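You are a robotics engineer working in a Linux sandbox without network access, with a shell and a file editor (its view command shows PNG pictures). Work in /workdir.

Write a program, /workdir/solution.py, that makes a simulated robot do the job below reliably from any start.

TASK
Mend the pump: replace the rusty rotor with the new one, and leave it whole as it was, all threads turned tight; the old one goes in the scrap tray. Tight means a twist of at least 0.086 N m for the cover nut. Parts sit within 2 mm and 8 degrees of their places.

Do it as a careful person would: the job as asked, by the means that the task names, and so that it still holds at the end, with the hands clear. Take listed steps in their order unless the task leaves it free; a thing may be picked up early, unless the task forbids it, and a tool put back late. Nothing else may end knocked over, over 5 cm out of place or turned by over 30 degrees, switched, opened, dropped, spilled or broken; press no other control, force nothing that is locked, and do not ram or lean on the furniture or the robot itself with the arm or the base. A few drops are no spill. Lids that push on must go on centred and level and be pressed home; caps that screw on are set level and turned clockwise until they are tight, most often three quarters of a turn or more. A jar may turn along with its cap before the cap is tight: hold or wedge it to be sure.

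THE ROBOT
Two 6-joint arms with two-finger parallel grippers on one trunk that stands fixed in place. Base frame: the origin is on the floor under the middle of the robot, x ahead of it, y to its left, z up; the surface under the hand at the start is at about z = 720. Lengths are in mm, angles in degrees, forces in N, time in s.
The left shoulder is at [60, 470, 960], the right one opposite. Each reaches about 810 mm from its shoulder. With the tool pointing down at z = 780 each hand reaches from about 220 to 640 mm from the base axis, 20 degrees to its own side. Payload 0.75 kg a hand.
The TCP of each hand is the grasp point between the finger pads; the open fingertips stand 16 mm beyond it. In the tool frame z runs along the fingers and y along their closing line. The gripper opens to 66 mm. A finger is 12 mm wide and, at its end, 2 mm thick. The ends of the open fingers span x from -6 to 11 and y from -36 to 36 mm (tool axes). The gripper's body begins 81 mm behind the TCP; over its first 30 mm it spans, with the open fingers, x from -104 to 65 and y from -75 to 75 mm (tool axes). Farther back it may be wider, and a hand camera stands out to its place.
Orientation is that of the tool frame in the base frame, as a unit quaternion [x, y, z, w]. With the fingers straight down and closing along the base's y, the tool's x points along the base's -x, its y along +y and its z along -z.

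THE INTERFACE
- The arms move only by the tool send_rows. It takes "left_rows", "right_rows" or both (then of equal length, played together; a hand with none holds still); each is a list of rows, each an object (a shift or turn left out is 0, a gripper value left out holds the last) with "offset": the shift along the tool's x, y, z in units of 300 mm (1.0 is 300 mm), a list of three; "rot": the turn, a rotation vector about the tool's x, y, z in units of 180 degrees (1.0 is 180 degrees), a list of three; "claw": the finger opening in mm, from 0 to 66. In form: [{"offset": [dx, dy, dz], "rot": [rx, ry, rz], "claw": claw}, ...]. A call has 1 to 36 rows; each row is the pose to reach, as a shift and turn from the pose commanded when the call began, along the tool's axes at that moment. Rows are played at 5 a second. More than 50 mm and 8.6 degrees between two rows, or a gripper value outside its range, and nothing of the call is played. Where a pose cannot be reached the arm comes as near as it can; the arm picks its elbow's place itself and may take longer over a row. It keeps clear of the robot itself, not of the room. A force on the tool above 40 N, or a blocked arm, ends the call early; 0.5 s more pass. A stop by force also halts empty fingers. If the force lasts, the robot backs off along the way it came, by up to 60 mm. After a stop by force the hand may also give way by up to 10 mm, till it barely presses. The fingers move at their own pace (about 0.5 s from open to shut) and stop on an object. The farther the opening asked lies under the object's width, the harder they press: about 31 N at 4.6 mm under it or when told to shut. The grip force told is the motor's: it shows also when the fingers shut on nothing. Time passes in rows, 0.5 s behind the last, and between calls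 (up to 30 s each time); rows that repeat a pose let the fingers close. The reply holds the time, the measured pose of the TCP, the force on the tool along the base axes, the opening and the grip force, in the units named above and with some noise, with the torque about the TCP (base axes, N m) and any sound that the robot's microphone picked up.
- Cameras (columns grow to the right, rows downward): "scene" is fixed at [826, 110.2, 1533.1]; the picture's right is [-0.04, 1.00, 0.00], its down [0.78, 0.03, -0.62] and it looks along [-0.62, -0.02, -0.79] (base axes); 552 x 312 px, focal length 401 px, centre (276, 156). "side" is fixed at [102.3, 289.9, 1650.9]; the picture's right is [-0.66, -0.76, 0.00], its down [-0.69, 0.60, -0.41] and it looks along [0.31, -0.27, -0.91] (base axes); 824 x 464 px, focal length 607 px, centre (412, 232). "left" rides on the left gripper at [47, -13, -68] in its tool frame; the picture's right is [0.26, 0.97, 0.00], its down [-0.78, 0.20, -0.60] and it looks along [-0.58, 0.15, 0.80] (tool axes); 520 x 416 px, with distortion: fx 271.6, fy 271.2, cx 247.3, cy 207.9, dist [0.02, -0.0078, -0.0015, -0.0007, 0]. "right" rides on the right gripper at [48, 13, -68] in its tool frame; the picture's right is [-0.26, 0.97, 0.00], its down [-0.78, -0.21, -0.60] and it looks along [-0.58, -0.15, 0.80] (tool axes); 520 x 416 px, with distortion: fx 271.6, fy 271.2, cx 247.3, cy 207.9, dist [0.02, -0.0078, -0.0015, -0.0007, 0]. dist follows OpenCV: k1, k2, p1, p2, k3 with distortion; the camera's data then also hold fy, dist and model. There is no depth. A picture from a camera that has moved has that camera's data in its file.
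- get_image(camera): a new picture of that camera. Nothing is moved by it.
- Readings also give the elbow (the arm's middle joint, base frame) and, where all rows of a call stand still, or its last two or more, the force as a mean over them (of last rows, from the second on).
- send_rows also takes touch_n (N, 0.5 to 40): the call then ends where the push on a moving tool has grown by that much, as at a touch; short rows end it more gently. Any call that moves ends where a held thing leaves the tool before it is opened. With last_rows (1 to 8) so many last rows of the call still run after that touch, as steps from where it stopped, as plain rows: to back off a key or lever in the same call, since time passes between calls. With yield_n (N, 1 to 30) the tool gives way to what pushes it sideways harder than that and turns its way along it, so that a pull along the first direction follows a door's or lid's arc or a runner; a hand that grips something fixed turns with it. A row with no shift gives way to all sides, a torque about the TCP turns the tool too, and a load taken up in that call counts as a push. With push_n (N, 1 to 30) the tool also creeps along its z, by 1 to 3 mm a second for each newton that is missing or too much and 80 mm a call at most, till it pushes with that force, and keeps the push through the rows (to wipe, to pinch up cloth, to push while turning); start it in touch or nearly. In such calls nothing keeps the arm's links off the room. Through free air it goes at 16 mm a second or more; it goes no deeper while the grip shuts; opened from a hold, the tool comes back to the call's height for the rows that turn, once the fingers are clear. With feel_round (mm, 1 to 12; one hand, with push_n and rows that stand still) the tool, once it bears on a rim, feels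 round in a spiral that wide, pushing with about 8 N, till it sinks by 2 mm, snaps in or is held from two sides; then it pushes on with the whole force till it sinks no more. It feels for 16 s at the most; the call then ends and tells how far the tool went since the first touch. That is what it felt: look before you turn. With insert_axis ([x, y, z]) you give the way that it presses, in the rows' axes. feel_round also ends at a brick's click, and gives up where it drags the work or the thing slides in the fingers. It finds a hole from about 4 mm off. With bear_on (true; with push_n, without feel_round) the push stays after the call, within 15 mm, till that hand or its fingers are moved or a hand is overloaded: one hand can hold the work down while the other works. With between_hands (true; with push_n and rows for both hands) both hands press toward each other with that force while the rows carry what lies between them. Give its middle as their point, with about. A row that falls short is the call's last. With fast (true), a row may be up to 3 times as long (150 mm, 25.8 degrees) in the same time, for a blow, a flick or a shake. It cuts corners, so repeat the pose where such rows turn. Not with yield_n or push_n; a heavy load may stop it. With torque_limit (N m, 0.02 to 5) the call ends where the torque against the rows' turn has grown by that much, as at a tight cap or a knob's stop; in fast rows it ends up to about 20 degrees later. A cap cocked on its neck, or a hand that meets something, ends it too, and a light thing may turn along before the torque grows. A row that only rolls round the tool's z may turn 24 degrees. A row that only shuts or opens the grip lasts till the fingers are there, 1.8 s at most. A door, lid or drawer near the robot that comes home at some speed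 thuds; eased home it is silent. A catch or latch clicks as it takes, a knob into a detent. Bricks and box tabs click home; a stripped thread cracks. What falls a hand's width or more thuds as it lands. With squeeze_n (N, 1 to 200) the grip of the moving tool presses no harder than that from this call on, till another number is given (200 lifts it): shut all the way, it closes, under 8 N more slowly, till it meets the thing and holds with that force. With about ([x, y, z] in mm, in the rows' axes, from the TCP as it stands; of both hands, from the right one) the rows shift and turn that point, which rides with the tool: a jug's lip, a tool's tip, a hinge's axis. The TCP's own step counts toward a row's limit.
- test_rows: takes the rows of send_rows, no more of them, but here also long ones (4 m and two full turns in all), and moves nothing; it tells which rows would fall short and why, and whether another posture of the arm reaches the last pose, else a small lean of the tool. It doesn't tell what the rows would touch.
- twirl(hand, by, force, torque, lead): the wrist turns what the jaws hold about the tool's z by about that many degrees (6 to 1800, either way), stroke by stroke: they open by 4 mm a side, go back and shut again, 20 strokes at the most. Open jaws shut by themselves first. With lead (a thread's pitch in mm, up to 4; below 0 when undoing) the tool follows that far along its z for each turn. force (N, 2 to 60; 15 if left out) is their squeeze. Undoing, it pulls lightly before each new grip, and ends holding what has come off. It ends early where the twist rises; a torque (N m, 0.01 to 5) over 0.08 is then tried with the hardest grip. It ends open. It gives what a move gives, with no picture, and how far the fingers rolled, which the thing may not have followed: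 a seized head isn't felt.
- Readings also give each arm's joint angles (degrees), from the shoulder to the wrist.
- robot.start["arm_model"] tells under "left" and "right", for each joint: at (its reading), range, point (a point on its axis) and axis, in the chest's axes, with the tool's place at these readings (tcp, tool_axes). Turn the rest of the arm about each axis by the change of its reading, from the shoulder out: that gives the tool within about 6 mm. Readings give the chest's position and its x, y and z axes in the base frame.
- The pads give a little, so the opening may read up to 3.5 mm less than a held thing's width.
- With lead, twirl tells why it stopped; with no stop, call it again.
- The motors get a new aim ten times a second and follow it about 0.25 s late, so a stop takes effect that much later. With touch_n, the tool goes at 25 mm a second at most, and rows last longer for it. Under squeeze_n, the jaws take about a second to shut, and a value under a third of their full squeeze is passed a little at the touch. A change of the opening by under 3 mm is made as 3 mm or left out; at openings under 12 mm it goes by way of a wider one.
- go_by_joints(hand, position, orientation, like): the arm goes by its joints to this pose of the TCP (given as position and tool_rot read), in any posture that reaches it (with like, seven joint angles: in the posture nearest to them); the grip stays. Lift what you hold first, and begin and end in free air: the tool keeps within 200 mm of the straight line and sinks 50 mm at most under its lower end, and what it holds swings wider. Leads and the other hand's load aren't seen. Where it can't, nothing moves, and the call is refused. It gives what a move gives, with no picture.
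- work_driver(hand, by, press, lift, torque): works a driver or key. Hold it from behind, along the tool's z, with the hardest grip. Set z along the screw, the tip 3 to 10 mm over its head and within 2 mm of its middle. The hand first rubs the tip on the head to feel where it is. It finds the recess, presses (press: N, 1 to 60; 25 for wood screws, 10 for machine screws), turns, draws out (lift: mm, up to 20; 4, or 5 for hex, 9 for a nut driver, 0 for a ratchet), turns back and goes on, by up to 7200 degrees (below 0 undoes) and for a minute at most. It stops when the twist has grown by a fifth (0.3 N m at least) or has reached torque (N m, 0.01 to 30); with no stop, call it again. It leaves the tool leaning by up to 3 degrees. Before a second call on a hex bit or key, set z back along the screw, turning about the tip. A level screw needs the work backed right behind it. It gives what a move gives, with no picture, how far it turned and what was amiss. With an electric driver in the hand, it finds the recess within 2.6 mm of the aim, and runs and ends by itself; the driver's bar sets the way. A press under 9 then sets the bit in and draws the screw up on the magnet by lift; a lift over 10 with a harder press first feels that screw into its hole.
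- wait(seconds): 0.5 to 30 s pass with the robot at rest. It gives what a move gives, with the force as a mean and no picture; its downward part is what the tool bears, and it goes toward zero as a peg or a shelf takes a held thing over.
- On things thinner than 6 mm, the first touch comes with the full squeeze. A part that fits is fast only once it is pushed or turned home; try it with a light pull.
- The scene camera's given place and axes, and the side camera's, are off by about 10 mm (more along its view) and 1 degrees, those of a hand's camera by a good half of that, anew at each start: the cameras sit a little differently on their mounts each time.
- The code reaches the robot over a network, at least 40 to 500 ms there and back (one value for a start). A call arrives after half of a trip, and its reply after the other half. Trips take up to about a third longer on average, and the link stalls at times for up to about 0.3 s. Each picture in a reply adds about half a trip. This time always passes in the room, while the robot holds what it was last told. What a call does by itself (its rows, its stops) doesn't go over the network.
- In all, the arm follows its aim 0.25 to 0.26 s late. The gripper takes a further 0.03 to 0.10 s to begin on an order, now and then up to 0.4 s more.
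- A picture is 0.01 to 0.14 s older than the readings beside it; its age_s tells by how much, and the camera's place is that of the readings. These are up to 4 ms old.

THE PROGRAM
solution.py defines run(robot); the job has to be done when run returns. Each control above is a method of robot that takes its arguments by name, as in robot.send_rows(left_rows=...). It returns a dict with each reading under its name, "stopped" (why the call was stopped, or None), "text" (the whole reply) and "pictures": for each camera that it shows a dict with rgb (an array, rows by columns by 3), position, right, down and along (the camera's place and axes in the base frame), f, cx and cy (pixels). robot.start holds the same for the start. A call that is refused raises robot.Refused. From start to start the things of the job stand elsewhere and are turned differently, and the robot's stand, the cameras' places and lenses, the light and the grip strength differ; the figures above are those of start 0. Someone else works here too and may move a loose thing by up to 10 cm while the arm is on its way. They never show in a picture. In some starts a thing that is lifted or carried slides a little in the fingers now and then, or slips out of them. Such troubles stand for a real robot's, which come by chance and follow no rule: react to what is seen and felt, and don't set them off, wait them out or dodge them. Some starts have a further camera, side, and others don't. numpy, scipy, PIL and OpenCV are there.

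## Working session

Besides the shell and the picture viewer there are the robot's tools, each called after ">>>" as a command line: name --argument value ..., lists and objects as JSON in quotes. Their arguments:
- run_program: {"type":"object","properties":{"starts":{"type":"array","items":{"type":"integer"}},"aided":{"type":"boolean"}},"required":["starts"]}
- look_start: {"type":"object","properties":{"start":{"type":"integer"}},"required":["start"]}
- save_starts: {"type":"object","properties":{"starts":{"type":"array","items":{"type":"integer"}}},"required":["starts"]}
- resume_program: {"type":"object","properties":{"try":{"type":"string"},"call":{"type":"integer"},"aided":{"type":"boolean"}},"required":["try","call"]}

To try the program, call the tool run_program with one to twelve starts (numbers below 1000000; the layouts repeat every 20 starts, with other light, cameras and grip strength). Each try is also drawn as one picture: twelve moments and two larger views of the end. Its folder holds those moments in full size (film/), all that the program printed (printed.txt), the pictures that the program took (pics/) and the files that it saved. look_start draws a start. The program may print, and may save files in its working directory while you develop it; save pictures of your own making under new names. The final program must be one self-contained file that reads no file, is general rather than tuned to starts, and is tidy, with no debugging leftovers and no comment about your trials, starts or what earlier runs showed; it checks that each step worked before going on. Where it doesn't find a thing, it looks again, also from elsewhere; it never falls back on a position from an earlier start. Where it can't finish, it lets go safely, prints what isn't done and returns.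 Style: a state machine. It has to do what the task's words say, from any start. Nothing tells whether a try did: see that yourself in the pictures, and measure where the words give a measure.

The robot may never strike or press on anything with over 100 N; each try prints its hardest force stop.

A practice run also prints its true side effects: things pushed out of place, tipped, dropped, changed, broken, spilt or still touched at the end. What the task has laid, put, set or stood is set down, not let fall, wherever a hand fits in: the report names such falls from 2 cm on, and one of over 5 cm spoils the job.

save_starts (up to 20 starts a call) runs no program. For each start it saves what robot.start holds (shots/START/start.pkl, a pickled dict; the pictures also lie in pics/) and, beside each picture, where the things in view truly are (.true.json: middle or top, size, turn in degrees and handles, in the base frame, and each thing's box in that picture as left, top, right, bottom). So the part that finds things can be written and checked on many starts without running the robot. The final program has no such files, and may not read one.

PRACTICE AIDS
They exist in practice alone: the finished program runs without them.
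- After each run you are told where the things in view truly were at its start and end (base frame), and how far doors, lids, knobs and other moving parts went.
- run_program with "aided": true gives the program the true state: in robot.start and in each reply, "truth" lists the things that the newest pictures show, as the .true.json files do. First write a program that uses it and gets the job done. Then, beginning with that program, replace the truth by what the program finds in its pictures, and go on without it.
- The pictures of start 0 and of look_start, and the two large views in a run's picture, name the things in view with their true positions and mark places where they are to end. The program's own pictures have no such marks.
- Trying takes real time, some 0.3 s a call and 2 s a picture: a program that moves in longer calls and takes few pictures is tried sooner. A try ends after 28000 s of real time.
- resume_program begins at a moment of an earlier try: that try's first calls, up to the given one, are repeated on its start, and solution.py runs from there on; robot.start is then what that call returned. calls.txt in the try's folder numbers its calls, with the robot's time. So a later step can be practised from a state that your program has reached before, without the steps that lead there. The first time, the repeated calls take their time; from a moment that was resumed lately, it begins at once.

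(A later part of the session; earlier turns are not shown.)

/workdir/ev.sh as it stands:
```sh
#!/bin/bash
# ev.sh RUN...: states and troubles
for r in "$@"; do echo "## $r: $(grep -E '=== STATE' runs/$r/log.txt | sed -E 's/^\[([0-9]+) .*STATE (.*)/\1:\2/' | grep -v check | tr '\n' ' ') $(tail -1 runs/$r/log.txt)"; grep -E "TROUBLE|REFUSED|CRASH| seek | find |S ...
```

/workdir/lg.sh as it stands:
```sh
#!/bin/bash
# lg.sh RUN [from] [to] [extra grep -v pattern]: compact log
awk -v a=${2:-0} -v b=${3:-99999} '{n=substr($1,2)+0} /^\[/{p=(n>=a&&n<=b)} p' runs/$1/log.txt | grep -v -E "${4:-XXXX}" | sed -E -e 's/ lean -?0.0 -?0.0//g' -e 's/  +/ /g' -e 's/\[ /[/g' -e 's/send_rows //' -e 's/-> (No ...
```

>>> run_program --starts '[88,89,90,91,92,93,94,95,96,98]' --aided true

```text
start 88: the program ran to its end; ended at 1465 s after 739 calls; force stops 0; side effects: none; picture: runs/027_start88/film.png
truly, at the start (base frame, mm): rotor middle [454.0, 4.0, 751.0], turned -5.0 degrees; pump cover middle [370.0, 120.0, 786.0], turned -90.0 degrees; cover nut middle [370.0, 168.0, 788.0], turned -90.0 degrees; cover nut middle [370.0, 72.0, 788.0], turned -90.0 degrees; rusty rotor middle [370.0, 120.0, 781.0], turned -90.0 degrees; scrap top [410.0, 290.0, 724.0], turned -90.0 degrees; rotor rest middle [440.0, -50.0, 731.0], turned -90.0 degrees; leaflet middle [634.0, 38.0, 853.0], turned -90.0 degrees; kitchen roll middle [620.0, 320.0, 835.0], turned 90.0 degrees; scrap tray middle [410.0, 290.0, 735.0], turned -90.0 degrees; folded blue shorts middle [329.0, -362.0, 744.0], turned -89.0 degrees; folded blue shorts middle [333.0, -358.0, 728.0], turned -91.0 degrees
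truly, at the end (base frame, mm): rotor middle [370.0, 120.0, 781.0], turned -1.0 degrees; pump cover middle [370.0, 120.0, 786.0], turned -90.0 degrees; cover nut middle [370.0, 168.0, 788.0], turned -124.0 degrees; cover nut middle [370.0, 72.0, 788.0], turned -74.0 degrees; rusty rotor middle [400.0, 293.0, 737.0], turned -79.0 degrees; scrap top [410.0, 292.0, 724.0], turned -90.0 degrees; folded blue shorts middle [329.0, -362.0, 744.0], turned -89.0 degrees; folded blue shorts middle [333.0, -358.0, 728.0], turned -91.0 degrees; scrap tray middle [410.0, 292.0, 735.0], turned -90.0 degrees; kitchen roll middle [620.0, 320.0, 835.0], turned 90.0 degrees
282 the cover slipped out of the fingers
322 the rusty rotor slipped out of the fingers
374 the rusty rotor didn't stay as it was set down
607 the nut is no longer where it was

start 89: the program ran to its end; ended at 703 s after 435 calls; force stops 0; side effects: none; picture: runs/027_start89/film.png
truly, at the start (base frame, mm): rotor middle [448.0, -33.0, 751.0], turned 47.0 degrees; pump cover middle [320.0, 20.0, 786.0], turned -90.0 degrees; cover nut middle [320.0, 68.0, 788.0], turned -90.0 degrees; cover nut middle [320.0, -28.0, 788.0], turned -90.0 degrees; rusty rotor middle [320.0, 20.0, 781.0], turned -90.0 degrees; scrap top [360.0, 190.0, 724.0], turned -90.0 degrees; scrap tray middle [360.0, 190.0, 735.0], turned -90.0 degrees; kitchen roll middle [570.0, 220.0, 835.0], turned 90.0 degrees; rotor rest middle [390.0, -150.0, 731.0], turned -90.0 degrees; leaflet middle [584.0, -62.0, 853.0], turned -90.0 degrees; folded blue shorts middle [279.0, -462.0, 744.0], turned -89.0 degrees; folded blue shorts middle [283.0, -458.0, 728.0], turned -91.0 degrees
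truly, at the end (base frame, mm): outer rotor ring middle [320.0, 23.0, 767.0], turned -91.0 degrees; rotor middle [448.0, -33.0, 751.0], turned 47.0 degrees; pump cover middle [203.0, -30.0, 732.0], turned 108.0 degrees; cover nut middle [407.0, 86.0, 725.0], turned 30.0 degrees; cover nut middle [399.0, -67.0, 725.0], turned -16.0 degrees; rusty rotor middle [320.0, 20.0, 781.0], turned -90.0 degrees; scrap top [360.0, 190.0, 724.0], turned -90.0 degrees; folded blue shorts middle [279.0, -462.0, 744.0], turned -89.0 degrees; folded blue shorts middle [283.0, -458.0, 728.0], turned -91.0 degrees; rotor rest middle [390.0, -150.0, 731.0], turned -90.0 degrees; scrap tray middle [360.0, 190.0, 735.0], turned -90.0 degrees; kitchen roll middle [570.0, 220.0, 835.0], turned 90.0 degrees
294 the cover slipped out of the fingers
313 no hand can move the cover from where it is
323 no hand can move the cover from where it is
333 no hand can move the cover from where it is
343 no hand can move the cover from where it is
353 no hand can move the cover from where it is
363 no hand can move the cover from where it is
373 no hand can move the cover from where it is
383 no hand can move the cover from where it is
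393 no hand can move the cover from where it is
403 no hand can move the cover from where it is
413 no hand can move the cover from where it is
423 no hand can move the cover from where it is
Stopped, as no hand can move the cover from where it is. Not done: scrap old rotor, fit new rotor, put cover on, put nut on

start 90: the program ran to its end; ended at 1489 s after 755 calls; force stops 0; side effects: none; picture: runs/027_start90/film.png
truly, at the start (base frame, mm): rotor middle [425.0, -41.0, 751.0], turned 122.0 degrees; pump cover middle [320.0, 70.0, 786.0], turned -90.0 degrees; cover nut middle [320.0, 118.0, 788.0], turned -90.0 degrees; cover nut middle [320.0, 22.0, 788.0], turned -90.0 degrees; rusty rotor middle [320.0, 70.0, 781.0], turned -90.0 degrees; scrap top [360.0, 240.0, 724.0], turned -90.0 degrees; rotor rest middle [390.0, -100.0, 731.0], turned -90.0 degrees; leaflet middle [584.0, -12.0, 853.0], turned -90.0 degrees; kitchen roll middle [570.0, 270.0, 835.0], turned 90.0 degrees; scrap tray middle [360.0, 240.0, 735.0], turned -90.0 degrees; folded blue shorts middle [279.0, -412.0, 744.0], turned -89.0 degrees; folded blue shorts middle [283.0, -408.0, 728.0], turned -91.0 degrees
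truly, at the end (base frame, mm): rotor middle [320.0, 70.0, 781.0], turned -180.0 degrees; pump cover middle [320.0, 70.0, 786.0], turned -90.0 degrees; cover nut middle [320.0, 118.0, 788.0], turned -133.0 degrees; cover nut middle [320.0, 22.0, 788.0], turned -148.0 degrees; rusty rotor middle [363.0, 242.0, 737.0], turned 79.0 degrees; scrap top [361.0, 244.0, 724.0], turned -88.0 degrees; folded blue shorts middle [279.0, -412.0, 744.0], turned -89.0 degrees; folded blue shorts middle [283.0, -408.0, 728.0], turned -91.0 degrees; scrap tray middle [361.0, 244.0, 735.0], turned -88.0 degrees; kitchen roll middle [570.0, 270.0, 835.0], turned 90.0 degrees; rotor rest middle [390.0, -100.0, 731.0], turned -90.0 degrees; wooden stool middle [698.0, -458.0, 930.0], turned 90.0 degrees
336 the rusty rotor slipped out of the fingers

start 91: the program ran to its end; ended at 1199 s after 705 calls; force stops 0; side effects: none; picture: runs/027_start91/film.png
truly, at the start (base frame, mm): rotor middle [422.0, -232.0, 751.0], turned 103.0 degrees; pump cover middle [370.0, -30.0, 786.0], turned -90.0 degrees; cover nut middle [370.0, 18.0, 788.0], turned -90.0 degrees; cover nut middle [370.0, -78.0, 788.0], turned -90.0 degrees; rusty rotor middle [370.0, -30.0, 781.0], turned -90.0 degrees; scrap top [410.0, 140.0, 724.0], turned -90.0 degrees; rotor rest middle [378.0, -234.0, 731.0], turned -86.0 degrees; leaflet middle [634.0, -112.0, 853.0], turned -90.0 degrees; scrap tray middle [410.0, 140.0, 735.0], turned -90.0 degrees; folded blue shorts middle [329.0, -512.0, 744.0], turned -89.0 degrees; folded blue shorts middle [333.0, -508.0, 728.0], turned -91.0 degrees; kitchen roll middle [620.0, 170.0, 835.0], turned 90.0 degrees
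truly, at the end (base frame, mm): rotor middle [370.0, -30.0, 781.0], turned 95.0 degrees; pump cover middle [370.0, -30.0, 786.0], turned -90.0 degrees; cover nut middle [370.0, 18.0, 788.0], turned 46.0 degrees; cover nut middle [370.0, -78.0, 788.0], turned 154.0 degrees; rusty rotor middle [411.0, 142.0, 737.0], turned -102.0 degrees; scrap top [413.0, 140.0, 724.0], turned -89.0 degrees; folded blue shorts middle [329.0, -512.0, 744.0], turned -89.0 degrees; folded blue shorts middle [333.0, -508.0, 728.0], turned -91.0 degrees; rotor rest middle [378.0, -234.0, 731.0], turned -86.0 degrees; scrap tray middle [413.0, 140.0, 735.0], turned -89.0 degrees; kitchen roll middle [620.0, 170.0, 835.0], turned 90.0 degrees
282 the cover slipped out of the fingers
323 the rusty rotor slipped out of the fingers

start 92: the program ran to its end; ended at 1287 s after 780 calls; force stops 0; side effects: none; picture: runs/027_start92/film.png
truly, at the start (base frame, mm): rotor middle [546.0, -91.0, 751.0], turned 145.0 degrees; pump cover middle [420.0, -30.0, 786.0], turned -90.0 degrees; cover nut middle [420.0, 18.0, 788.0], turned -90.0 degrees; cover nut middle [420.0, -78.0, 788.0], turned -90.0 degrees; rusty rotor middle [420.0, -30.0, 781.0], turned -90.0 degrees; scrap top [460.0, 140.0, 724.0], turned -90.0 degrees; scrap tray middle [460.0, 140.0, 735.0], turned -90.0 degrees; kitchen roll middle [670.0, 170.0, 835.0], turned 90.0 degrees; rotor rest middle [490.0, -200.0, 731.0], turned -90.0 degrees
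truly, at the end (base frame, mm): rotor middle [420.0, -30.0, 781.0], turned 89.0 degrees; pump cover middle [420.0, -31.0, 786.0], turned -90.0 degrees; cover nut middle [420.0, 18.0, 788.0], turned 46.0 degrees; cover nut middle [420.0, -78.0, 788.0], turned 145.0 degrees; rusty rotor middle [461.0, 144.0, 755.0], turned -46.0 degrees; scrap top [460.0, 140.0, 724.0], turned -90.0 degrees; folded blue shorts middle [379.0, -512.0, 744.0], turned -89.0 degrees; folded blue shorts middle [383.0, -508.0, 728.0], turned -91.0 degrees; rotor rest middle [490.0, -200.0, 731.0], turned -90.0 degrees; scrap tray middle [460.0, 140.0, 735.0], turned -90.0 degrees
381 the new rotor slipped out of the fingers

start 93: the program ran to its end; ended at 1754 s after 939 calls; force stops 0; side effects: none; picture: runs/027_start93/film.png
truly, at the start (base frame, mm): rotor middle [299.0, -55.0, 751.0], turned -77.0 degrees; pump cover middle [370.0, 20.0, 786.0], turned -90.0 degrees; cover nut middle [370.0, 68.0, 788.0], turned -90.0 degrees; cover nut middle [370.0, -28.0, 788.0], turned -90.0 degrees; rusty rotor middle [370.0, 20.0, 781.0], turned -90.0 degrees; scrap top [410.0, 190.0, 724.0], turned -90.0 degrees; rotor rest middle [440.0, -150.0, 731.0], turned -90.0 degrees; scrap tray middle [410.0, 190.0, 735.0], turned -90.0 degrees; leaflet middle [634.0, -62.0, 853.0], turned -90.0 degrees; kitchen roll middle [620.0, 220.0, 835.0], turned 90.0 degrees; folded blue shorts middle [329.0, -462.0, 744.0], turned -89.0 degrees; folded blue shorts middle [333.0, -458.0, 728.0], turned -91.0 degrees
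truly, at the end (base frame, mm): rotor middle [370.0, 20.0, 781.0], turned -1.0 degrees; pump cover middle [370.0, 20.0, 786.0], turned -90.0 degrees; cover nut middle [370.0, 68.0, 788.0], turned 165.0 degrees; cover nut middle [370.0, -28.0, 788.0], turned 154.0 degrees; rusty rotor middle [412.0, 194.0, 755.0], turned -134.0 degrees; scrap top [410.0, 190.0, 724.0], turned -90.0 degrees; folded blue shorts middle [329.0, -462.0, 744.0], turned -89.0 degrees; folded blue shorts middle [333.0, -458.0, 728.0], turned -91.0 degrees; scrap tray middle [410.0, 190.0, 735.0], turned -90.0 degrees; rotor rest middle [440.0, -150.0, 731.0], turned -90.0 degrees; kitchen roll middle [620.0, 220.0, 835.0], turned 90.0 degrees
336 the rusty rotor slipped out of the fingers
368 the fingers missed the rusty rotor
481 the new rotor slipped out of the fingers
507 the new rotor is no longer where it was

start 94: the program ran to its end; ended at 1167 s after 671 calls; force stops 0; side effects: none; picture: runs/027_start94/film.png
truly, at the start (base frame, mm): rotor middle [384.0, -250.0, 751.0], turned -54.0 degrees; pump cover middle [370.0, -30.0, 786.0], turned -90.0 degrees; cover nut middle [370.0, 18.0, 788.0], turned -90.0 degrees; cover nut middle [370.0, -78.0, 788.0], turned -90.0 degrees; rusty rotor middle [370.0, -30.0, 781.0], turned -90.0 degrees; scrap top [410.0, 140.0, 724.0], turned -90.0 degrees; rotor rest middle [440.0, -200.0, 731.0], turned -90.0 degrees; scrap tray middle [410.0, 140.0, 735.0], turned -90.0 degrees; leaflet middle [634.0, -112.0, 853.0], turned -90.0 degrees; kitchen roll middle [620.0, 170.0, 835.0], turned 90.0 degrees; folded blue shorts middle [329.0, -512.0, 744.0], turned -89.0 degrees; folded blue shorts middle [333.0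, -508.0, 728.0], turned -91.0 degrees
truly, at the end (base frame, mm): rotor middle [370.0, -30.0, 781.0], turned -90.0 degrees; pump cover middle [370.0, -30.0, 786.0], turned -90.0 degrees; cover nut middle [370.0, 18.0, 788.0], turned 155.0 degrees; cover nut middle [370.0, -78.0, 788.0], turned 142.0 degrees; rusty rotor middle [412.0, 145.0, 755.0], turned 45.0 degrees; scrap top [410.0, 140.0, 724.0], turned -90.0 degrees; folded blue shorts middle [329.0, -512.0, 744.0], turned -89.0 degrees; folded blue shorts middle [333.0, -508.0, 728.0], turned -91.0 degrees; rotor rest middle [440.0, -200.0, 731.0], turned -90.0 degrees; scrap tray middle [410.0, 140.0, 735.0], turned -90.0 degrees; kitchen roll middle [620.0, 170.0, 835.0], turned 90.0 degrees
247 the nut slipped out of the fingers

start 95: the program ran to its end; ended at 1004 s after 467 calls; force stops 0; side effects: none; picture: runs/027_start95/film.png
truly, at the start (base frame, mm): rotor middle [427.0, -189.0, 751.0], turned 12.0 degrees; pump cover middle [420.0, -30.0, 786.0], turned -90.0 degrees; cover nut middle [420.0, 18.0, 788.0], turned -90.0 degrees; cover nut middle [420.0, -78.0, 788.0], turned -90.0 degrees; rusty rotor middle [420.0, -30.0, 781.0], turned -90.0 degrees; scrap top [460.0, 140.0, 724.0], turned -90.0 degrees; scrap tray middle [460.0, 140.0, 735.0], turned -90.0 degrees; rotor rest middle [490.0, -200.0, 731.0], turned -90.0 degrees; kitchen roll middle [670.0, 170.0, 835.0], turned 90.0 degrees; leaflet middle [684.0, -112.0, 853.0], turned -90.0 degrees; folded blue shorts middle [379.0, -512.0, 744.0], turned -89.0 degrees; folded blue shorts middle [384.0, -508.0, 728.0], turned -91.0 degrees
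truly, at the end (base frame, mm): outer rotor ring middle [420.0, -26.0, 767.0], turned -90.0 degrees; rotor middle [427.0, -189.0, 751.0], turned 12.0 degrees; pump cover middle [216.0, -90.0, 732.0], turned -117.0 degrees; cover nut middle [336.0, 80.0, 725.0], turned -60.0 degrees; cover nut middle [362.0, -153.0, 725.0], turned -61.0 degrees; rusty rotor middle [420.0, -29.0, 781.0], turned -90.0 degrees; scrap top [460.0, 140.0, 724.0], turned -90.0 degrees; folded blue shorts middle [379.0, -512.0, 744.0], turned -89.0 degrees; folded blue shorts middle [384.0, -508.0, 728.0], turned -91.0 degrees; rotor rest middle [490.0, -200.0, 731.0], turned -90.0 degrees; scrap tray middle [460.0, 140.0, 735.0], turned -90.0 degrees
297 the cover slipped out of the fingers
316 no hand can move the cover from where it is
365 no hand can move the cover from where it is
375 no hand can move the cover from where it is
385 no hand can move the cover from where it is
395 no hand can move the cover from where it is
405 no hand can move the cover from where it is
415 no hand can move the cover from where it is
425 no hand can move the cover from where it is
435 no hand can move the cover from where it is
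445 no hand can move the cover from where it is
455 no hand can move the cover from where it is
Stopped, as no hand can move the cover from where it is. Not done: scrap old rotor, fit new rotor, put cover on, put nut on

start 96: the program ran to its end; ended at 2011 s after 1154 calls; force stops 0; side effects: none; picture: runs/027_start96/film.png
truly, at the start (base frame, mm): rotor middle [436.0, -173.0, 751.0], turned -74.0 degrees; pump cover middle [320.0, 20.0, 786.0], turned -90.0 degrees; cover nut middle [320.0, 68.0, 788.0], turned -90.0 degrees; cover nut middle [320.0, -28.0, 788.0], turned -90.0 degrees; rusty rotor middle [320.0, 20.0, 781.0], turned -90.0 degrees; scrap top [360.0, 190.0, 724.0], turned -90.0 degrees; rotor rest middle [394.0, -173.0, 731.0], turned -56.0 degrees; leaflet middle [584.0, -62.0, 853.0], turned -90.0 degrees; scrap tray middle [360.0, 190.0, 735.0], turned -90.0 degrees; kitchen roll middle [570.0, 220.0, 835.0], turned 90.0 degrees; folded blue shorts middle [279.0, -462.0, 744.0], turned -89.0 degrees; folded blue shorts middle [283.0, -458.0, 728.0], turned -91.0 degrees
truly, at the end (base frame, mm): rotor middle [320.0, 20.0, 781.0], turned -90.0 degrees; pump cover middle [320.0, 20.0, 786.0], turned -90.0 degrees; cover nut middle [320.0, 68.0, 788.0], turned -135.0 degrees; cover nut middle [320.0, -28.0, 788.0], turned -26.0 degrees; rusty rotor middle [364.0, 194.0, 755.0], turned -136.0 degrees; scrap top [360.0, 190.0, 724.0], turned -90.0 degrees; folded blue shorts middle [279.0, -462.0, 744.0], turned -89.0 degrees; folded blue shorts middle [283.0, -458.0, 728.0], turned -91.0 degrees; scrap tray middle [360.0, 190.0, 735.0], turned -90.0 degrees; rotor rest middle [394.0, -173.0, 731.0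], turned -56.0 degrees; kitchen roll middle [570.0, 220.0, 835.0], turned 90.0 degrees
276 the cover slipped out of the fingers
754 a nut jams on its stud
994 a nut jams on its stud

start 98: the program ran to its end; ended at 5597 s after 1689 calls; force stops 0; side effects: stool was pushed out of place; paper roll was pushed out of place; picture: runs/027_start98/film.png
truly, at the start (base frame, mm): rotor middle [363.0, -145.0, 751.0], turned 38.0 degrees; pump cover middle [370.0, -30.0, 786.0], turned -90.0 degrees; cover nut middle [370.0, 18.0, 788.0], turned -90.0 degrees; cover nut middle [370.0, -78.0, 788.0], turned -90.0 degrees; rusty rotor middle [370.0, -30.0, 781.0], turned -90.0 degrees; scrap top [410.0, 140.0, 724.0], turned -90.0 degrees; scrap tray middle [410.0, 140.0, 735.0], turned -90.0 degrees; kitchen roll middle [620.0, 170.0, 835.0], turned 90.0 degrees; leaflet middle [634.0, -112.0, 853.0], turned -90.0 degrees; rotor rest middle [440.0, -200.0, 731.0], turned -90.0 degrees; oil can middle [820.0, 170.0, 813.0], turned 160.0 degrees
truly, at the end (base frame, mm): rotor middle [370.0, -30.0, 781.0], turned -1.0 degrees; pump cover middle [370.0, -30.0, 786.0], turned -90.0 degrees; cover nut middle [286.0, 74.0, 725.0], turned -28.0 degrees; cover nut middle [167.0, -27.0, 725.0], turned 43.0 degrees; rusty rotor middle [412.0, 144.0, 755.0], turned -44.0 degrees; scrap top [410.0, 140.0, 724.0], turned -90.0 degrees; folded blue shorts middle [329.0, -512.0, 744.0], turned -89.0 degrees; folded blue shorts middle [333.0, -508.0, 728.0], turned -91.0 degrees; rotor rest middle [440.0, -200.0, 731.0], turned -90.0 degrees; scrap tray middle [410.0, 140.0, 735.0], turned -90.0 degrees; kitchen roll middle [619.0, 221.0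, 835.0], turned 90.0 degrees
282 the cover slipped out of the fingers
693 the rusty rotor slipped out of the fingers
1095 the right hand was stopped
1099 the right hand was stopped on its way
1103 the right hand was stopped on its way
1462 the cover slipped out of the fingers
Stopped, as the nut is nowhere to be seen. Not done: put nut on
```

```bash
cd /workdir; ./ev.sh 027_start96 | cut -c1-300;  ./lg.sh 027_start96 500 760 "correct|\. (left|right)| fit \[|sight |move |travel|relax|settle|regrip|sight_nut| grip " | grep -E "TRUTH|tighten|posefit.*nut|TROUBLE|insert" | cut -c1-130 | tail -62
```

```text
## 027_start96: 0:survey 53:take_nut_off 150:take_nut_off 255:take_cover_off 276:recover 295:scrap_old_rotor 339:fit_new_rotor 384:put_cover_on 462:put_nut_on 576:put_nut_on 754:recover 769:clear_away 793:put_nut_on 994:recover 1008:clear_away 1033:put_nut_on 1152:finish  [1154 2011s] END real 3092.
[45 78s] find Job scrap tray  upright=True -> True
[45 78s] find Job new rotor  upright=True -> True
[276 485s] move right <-28.4 -157.3 130.2 yaw 45 lean -0.1 0.1 v> 12 None TROUBLE the cover slipped out of the fingers
[287 499s] find Job cover  -> True
[295 525s] find Job cover  25 -> True
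[295 525s] seek Job cover  -> 
[754 1326s] put_nut_on Job TROUBLE a nut jams on its stud
[994 1722s] put_nut_on Job TROUBLE a nut jams on its stud
[512 891s] posefit [view512] 149 0.69 <0.3 48.2 67.2 yaw 159> nut [0.33 0.11 -2.01 -0. 0.01 0.9 ]
[523 912s] TRUTH cover nut [0. 48. 71.] y99.0 t0
[523 912s] posefit [view523] 142 0.66 <0.2 48.3 66.0 yaw -141> nut [0.21 0.19 0.26 -0. 0.01 0.88]
[532 931s] TRUTH cover nut [0. 48. 70.] y159.0 t0
[532 931s] posefit [view532] 152 0.71 <0.2 48.3 64.9 yaw -80> nut [0.24 0.15 -0.13 -0. 0.01 0.77]
[540 948s] TRUTH cover nut [0. 48. 69.] y-141.0 t0
[540 948s] posefit [view540] 145 0.67 <0.3 48.3 63.8 yaw -20> nut [0.27 0.2 -0.29 -0. 0.01 0.78]
[550 979s] TRUTH cover nut [0. 48. 68.] y-81.0 t0
[550 979s] posefit [view550] 149 0.69 <0.3 48.3 62.8 yaw 40> nut [0.25 0.18 -0.19 -0.01 0.01 1.12]
[562 996s] tighten left 0.16 -> True
[566 1000s] TRUTH cover nut [0. 48. 68.] y-135.0 t0
[566 1000s] posefit [view566] 139 0.65 <-0.0 48.0 63.6 yaw -16> nut [-0.01 -0.09 -1.67 0.01 -0. 0.26]
[576 1012s] posefit [view576] 425 0.65 <106.8 -14.5 -0.3 yaw -46 lean -0.2 0.1> nut [-0.09 1.12 -0.33 -0.13 -0.25 -0.32]
[579 1018s] posefit [view579] 142 0.65 <107.6 -14.8 -0.0 yaw -49> nut [0.72 0.79 -0. -0. -0. 12.4 ]
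[581 1021s] posefit [view581] 148 0.69 <108.2 -14.9 0.0 yaw -45> nut [0.56 -0.1 0. -0.01 0. 3.26]
[583 1023s] posefit [view583] 144 0.67 <108.0 -15.0 -0.0 yaw -45> nut [-0.11 -0.07 -0.01 -0. -0. 0.23]
[587 1029s] TRUTH cover nut [107. -16. 28.] y-105.0 t0
[587 1029s] posefit [view587] 31 0.31 <108.2 -15.1 20.5 yaw -45 lean -2.3 2.4> nut [0.31 0.08 -0.68 0.04 -3.24 0.14]
[591 1036s] TRUTH cover nut [-1. -47. 100.] y40.0 t0
[591 1036s] posefit [view591] 76 0.78 <-0.4 -46.9 95.1 yaw 100 lean 0.1 0.3> nut [-0.6 -0.04 -2.81 0.04 0.26 -0.2 ]
[593 1039s] TRUTH cover nut [-1. -48. 84.] y40.0 t1
[593 1039s] posefit [view593] 69 0.71 <-0.3 -47.7 79.5 yaw 100 lean 0.3 -0.1> nut [-0.03 0. -0.01 0.04 -0.16 -0.09]
[603 1051s] TRUTH cover nut [0. -48. 75.] y40.0 t0
[603 1051s] posefit [view603] 72 0.74 <0.4 -48.1 70.6 yaw 100 lean -0.1 0.2> nut [-0.05 -0.02 -0.12 0.02 0.2 -0.07]
[603 1051s] insert left <0.0 -48.1 69.5 yaw 100> 4.50 2.20 0 -> None
[609 1064s] TRUTH cover nut [0. -48. 74.] y93.0 t0
[609 1064s] posefit [view609] 152 0.70 <0.4 -48.0 69.7 yaw 154> nut [0.35 0.1 0.02 -0. 0.01 0.61]
[618 1081s] TRUTH cover nut [0. -48. 73.] y153.0 t0
[618 1081s] posefit [view618] 143 0.66 <0.3 -47.9 68.3 yaw -146> nut [0.32 0.23 2.26 -0.01 0.01 0.76]
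[627 1098s] TRUTH cover nut [0. -48. 72.] y-147.0 t0
[627 1098s] posefit [view627] 145 0.67 <0.4 -48.1 67.9 yaw -87> nut [0.39 0. -1.81 -0. 0.01 0.74]
[636 1116s] TRUTH cover nut [0. -48. 71.] y-87.0 t0
[636 1116s] posefit [view636] 140 0.65 <0.4 -48.0 66.6 yaw -26> nut [0.4 0.12 0.38 -0.01 0.01 0.84]
[648 1137s] TRUTH cover nut [0. -48. 70.] y-27.0 t0
[648 1137s] posefit [view648] 140 0.65 <0.4 -48.0 65.7 yaw 33> nut [0.42 0.12 -0.09 -0.01 0.01 0.72]
[656 1155s] TRUTH cover nut [0. -48. 69.] y33.0 t0
[656 1155s] posefit [view656] 138 0.64 <0.3 -48.0 64.7 yaw 94> nut [0.34 0.11 -0.04 -0.01 0.01 0.59]
[664 1172s] TRUTH cover nut [0. -48. 68.] y93.0 t0
[664 1172s] posefit [view664] 144 0.66 <0.4 -48.0 63.6 yaw 154> nut [0.38 0.11 -0.14 -0.01 0.01 0.65]
[672 1186s] tighten left 0.16 -> True
[676 1191s] TRUTH cover nut [0. -48. 68.] y33.0 t0
[676 1191s] posefit [view676] 147 0.68 <0.1 -48.0 64.0 yaw 93> nut [0.05 0.11 0.46 -0. 0. 0.44]
[679 1197s] posefit [view679] 148 0.69 <0.2 -47.7 62.9 yaw 92> nut [0.24 0.42 -1.16 -0.01 0. -0.77]
[681 1200s] posefit [view681] 148 0.69 <0.2 -47.6 62.4 yaw 92> nut [0.19 0.51 -0.45 -0.01 0. 0.51]
[683 1203s] posefit [view683] 146 0.71 <0.1 -47.5 62.3 yaw 94> nut [0.15 0.57 -0.19 -0.02 0.01 1.93]
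[691 1217s] TRUTH cover nut [0. -48. 69.] y-25.0 t0
[691 1217s] posefit [view691] 158 0.73 <0.1 -47.5 63.3 yaw 35> nut [0.13 0.62 -0.34 -0.02 0.01 0.57]
[699 1232s] TRUTH cover nut [0. -48. 70.] y-84.0 t0
[699 1232s] posefit [view699] 150 0.70 <0.1 -47.5 64.2 yaw -24> nut [0.09 0.62 -0.24 -0.02 0. 0.5 ]
[709 1249s] TRUTH cover nut [0. -48. 71.] y-144.0 t0
[709 1249s] posefit [view709] 128 0.61 <0.1 -47.6 65.2 yaw -84> nut [0.07 0.53 -0.3 -0.02 0. 0.33]
[718 1264s] TRUTH cover nut [0. -48. 72.] y156.0 t0
[718 1264s] posefit [view718] 132 0.61 <0.1 -47.5 66.2 yaw -143> nut [0.08 0.57 -0.29 -0.02 0. 0.32]
[727 1280s] TRUTH cover nut [0. -48. 73.] y97.0 t0
[727 1280s] posefit [view727] 139 0.64 <0.1 -47.5 67.1 yaw 157> nut [0.08 0.57 -0.26 -0.02 0. 0.23]
[736 1296s] TRUTH cover nut [0. -48. 74.] y37.0 t0
[736 1296s] posefit [view736] 136 0.63 <0.1 -47.6 68.3 yaw 98> nut [0.06 0.54 -0.1 -0.02 0. 0.28]
[746 1313s] TRUTH cover nut [0. -48. 75.] y-22.0 t0
[746 1313s] posefit [view746] 150 0.70 <0.1 -47.5 69.2 yaw 38> nut [0.07 0.6 -0.22 -0.02 0. 0.61]
[754 1326s] TRUTH cover nut [0. -49. 91.] y-81.0 t1
[754 1326s] posefit [view754] 71 0.75 <0.9 -48.7 86.5 yaw -21 lean -0.6 0.1> nut [0.39 0.04 -0.67 0.06 -0.34 0.08]
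[754 1326s] put_nut_on TROUBLE a nut jams on its stud
```

```bash
cd /workdir; for r in runs/02[1357]_*; do awk '/tighten .*True/{f=1} f&&/posefit.*nut/{for(i=1;i<=NF;i++) if($i=="yaw") printf "%s ", $(i-1); f=0}' $r/log.txt; done | tr ' ' '\n' | sort -n | tr '\n' ' '; echo; ./ev.sh 027_start98 | grep -v "find Job nut  -> False" | cut -c1-330 | head -40
```

```text
60.5 61.0 61.2 61.2 61.4 61.4 61.4 61.5 61.6 61.7 61.8 61.8 61.8 61.9 61.9 62.0 62.0 62.0 62.0 62.1 62.1 62.1 62.2 62.2 62.2 62.2 62.2 62.2 62.3 62.4 62.4 62.4 62.4 62.5 62.5 62.6 62.6 62.6 62.7 62.7 62.8 62.8 62.8 62.8 62.8 62.8 62.8 62.8 62.9 63.0 63.1 63.1 63.2 63.2 63.2 63.2 63.2 63.2 63.3 63.5 63.6 63.6 64.0 64.3 
## 027_start98: 0:survey 53:take_nut_off 156:take_nut_off 261:take_cover_off 282:recover 367:turn_over 470:turn_over 669:scrap_old_rotor 693:recover 819:clear_away 984:scrap_old_rotor 1095:recover 1099:recover 1103:recover 1267:fit_new_rotor 1447:put_cover_on 1462:recover 1578:put_cover_on 1687:finish  [1689 5596s] END real 1048
[45 74s] find Job scrap tray  upright=True -> True
[45 74s] find Job new rotor  upright=True -> True
[282 468s] move right <-91.8 -130.4 130.4 yaw 45 lean -0.2 0.1 v> 12 None TROUBLE the cover slipped out of the fingers
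[292 481s] find Job cover  -> True
[300 506s] find Job cover  25 -> True
[300 506s] seek Job cover  -> 
[300 506s] find Job nut  -> True
[308 544s] find Job nut  25 -> False
[316 572s] find Job nut  -> True
[324 610s] find Job nut  25 -> False
[332 640s] find Job nut  -> True
[340 679s] find Job nut  25 -> False
[367 794s] seek Job nut  -> []
[403 889s] find Job cover  -> True
[411 915s] find Job cover  25 -> True
[411 915s] seek Job cover  -> 
[411 915s] find Job nut  -> True
[419 954s] find Job nut  25 -> False
[462 1143s] find Job nut  -> True
[470 1182s] find Job nut  25 -> False
[470 1182s] seek Job nut  -> []
[510 1272s] find Job cover  -> True
[521 1307s] find Job cover  25 -> True
[521 1307s] seek Job cover  -> 
[521 1307s] find Job nut  -> True
[529 1345s] find Job nut  25 -> False
[537 1369s] find Job nut  -> True
[545 1407s] find Job nut  25 -> False
[556 1442s] find Job nut  -> True
[564 1481s] find Job nut  25 -> False
[575 1517s] find Job nut  -> True
[583 1556s] find Job nut  25 -> False
[591 1581s] find Job nut  -> True
[599 1619s] find Job nut  25 -> False
[607 1646s] seek Job nut  -> []
[607 1646s] find Job nut  -> True
[615 1685s] find Job nut  25 -> False
[661 1883s] find Job nut  -> True
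[669 1922s] find Job nut  25 -> False
```

```bash
cd /workdir && ./lg.sh 027_start98 1078 1104 "correct|posefit|sight " | cut -c1-210 | head -50
```

```text
[1078 3424s] fit [view1078] 186 0.89 [-0.16 0.04 0.35 0.07 0.01 -0.06]
[1079 3426s] . right [217.5, -27.4, 883.9] F [2.3, 6.8, -0.3] T [-0.16, 0.05, -0.03] w 65.50 0.10
[1079 3426s] roll right 90 at <-154.8 1.7 166.1 yaw 113 lean -0.1 -0.2 v> press -2.01
[1080 3426s] fit [view1080] 89 0.81 [0.06 -0.36 0.1 -0. 0.02 -0.04]
[1081 3428s] . right [217.0, -27.2, 884.2] F [2.6, 5.1, -1.0] T [-0.16, 0.05, -0.04] w 65.50 0.10
[1081 3428s] roll right 90 at <-155.2 1.6 166.5 yaw -157 lean -0.1 -0.3 v> press -1.93
[1082 3428s] fit [view1082] 0 0.00 [0. 0. 0. 0. 0. 0.]
[1082 3428s] look_round right [-154.02 1.71 165. ] -> [view1076 view1078 view1080 view1082]
[1082 3428s] find nut [view1076 view1078 view1080 view1082] 25 -> False
[1083 3448s] . right [446.4, -43.8, 917.0] F [-8.0, -9.5, -3.1] T [0.14, -0.07, 0.02] w 65.50 0.10
[1083 3448s] move right <76.4 -14.7 200.0 yaw -179 v> 20 66 at <75.3 -15.0 199.0 yaw -179 lean -0.2 0.0 v> press 0.76
[1083 3448s] travel right <76.4 -14.7 200.0 yaw -179 v> 66 -> None
[1084 3448s] fit [view1084] 183 0.83 [0.57 -0.16 -0.77 0.06 -0.17 0.04]
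[1085 3450s] . right [447.7, -43.4, 916.8] F [3.9, 4.2, 3.2] T [-0.13, 0.06, 0.01] w 65.50 0.10
[1085 3450s] roll right -90 at <77.1 -14.8 198.1 yaw 91 lean -0.3 -0.0 v> press 0.11
[1086 3450s] fit [view1086] 127 0.89 [-0.08 0.11 -0.15 0.02 -0.03 0.02]
[1087 3452s] . right [447.7, -43.4, 913.9] F [3.8, 5.5, 3.1] T [-0.15, 0.07, 0.0] w 65.50 0.00
[1087 3452s] roll right -90 at <77.0 -14.7 195.0 yaw 1 lean -0.2 0.0 v> press -0.03
[1088 3452s] fit [view1088] 59 0.98 [-0.44 -0.04 -0.14 -0.01 0.07 0.02]
[1089 3454s] . right [447.3, -43.9, 912.4] F [4.8, 6.0, 1.9] T [-0.11, 0.07, -0.01] w 65.50 0.00
[1089 3454s] roll right -90 at <76.2 -15.2 193.4 yaw -89 lean 0.1 0.2 v> press -0.05
[1090 3454s] fit [view1090] 152 0.85 [0.08 -0.1 -0.16 -0.02 -0.06 0.05]
[1090 3454s] look_round right [90. 0. 200.] -> [view1084 view1086 view1088 view1090]
[1090 3454s] find nut [view1084 view1086 view1088 view1090 view1068 view1070] -> True
[1091 3488s] . right [584.2, -332.5, 884.4] F [-15.8, -0.5, 0.7] T [-0.16, -0.45, 0.1] w 64.60 0.00
[1091 3488s] move right <219.6 -313.0 165.0 yaw -123 v> 20 66 at <213.9 -303.5 165.4 yaw -122 lean 0.2 -0.3 v> press 0.77
[1091 3488s] travel right <219.6 -313.0 165.0 yaw -123 v> 66 -> None
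[1092 3488s] fit [view1092] 0 0.00 [0. 0. 0. 0. 0. 0.]
[1093 3490s] . right [589.3, -343.8, 883.3] F [-10.8, -2.4, -1.5] T [0.02, -0.17, -0.01] w 65.50 0.00
[1093 3490s] roll right 90 at <218.9 -314.8 164.2 yaw -33 lean 0.2 0.1 v> press 0.02
[1094 3490s] fit [view1094] 0 0.00 [0. 0. 0. 0. 0. 0.]
[1095 3492s] . right [592.0, -358.7, 884.0] F [-3.2, -1.3, -0.8] T [0.04, -0.17, 0.0] w 65.50 0.10
[1095 3492s] SAYS stopped in row 6 (right hand): the arm was blocked (hand on something outside); the commanded pose is now the measured one
[1095 3492s] roll right 90 -> False at <221.7 -329.7 164.9 yaw 18 lean 0.4 0.2 v> press -0.81
[1095 3492s] look_round right [219.61 -313.03 165. ] TROUBLE the right hand was stopped
[1095 3492s] seek nut [view1011 view1013 view1015 view1017] TROUBLE the right hand was stopped
[1095 3492s] check TROUBLE the right hand was stopped
[1095 3492s] === STATE recover
[1096 3494s] . right [592.3, -360.2, 884.0] F [-1.9, -0.2, -1.0] T [0.0, -0.1, 0.02] w 65.50 0.10
[1097 3495s] . right [591.5, -362.2, 887.8] F [-0.7, -0.5, -3.7] T [-0.01, -0.15, 0.05] w 65.50 0.00
[1097 3495s] move right <222.0 -331.2 169.9 yaw 16 lean 0.4 0.2 v> 8 at <221.2 -333.2 168.7 yaw 14 lean 0.9 0.1 v> press -2.51
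[1097 3495s] recover -> check
[1097 3495s] === STATE check
[1098 3495s] . go_by_joints right [592.0, -362.0, 888.7] F [-0.3, 0.1, -0.7] T [0.01, -0.06, -0.02] w 65.50 0.00
[1099 3497s] . right [590.7, -377.9, 890.1] F [-3.6, -0.4, 0.0] T [-0.05, 0.13, -0.01] w 65.50 0.10
[1099 3497s] SAYS stopped in row 5 (right hand): the arm was blocked (hand on something outside); the commanded pose is now the measured one
[1099 3497s] roll right 91.03 -> False at <220.4 -348.8 171.0 yaw 55 lean 1.9 0.3 v> press -0.80
[1099 3497s] move right <0.0 0.0 170.0 yaw -172 v> 20 66 TROUBLE the right hand was stopped on its way
[1099 3497s] travel right <0.0 0.0 170.0 yaw -172 v> 66 TROUBLE the right hand was stopped on its way
[1099 3497s] look_round right [0 0 170] TROUBLE the right hand was stopped on its way
```

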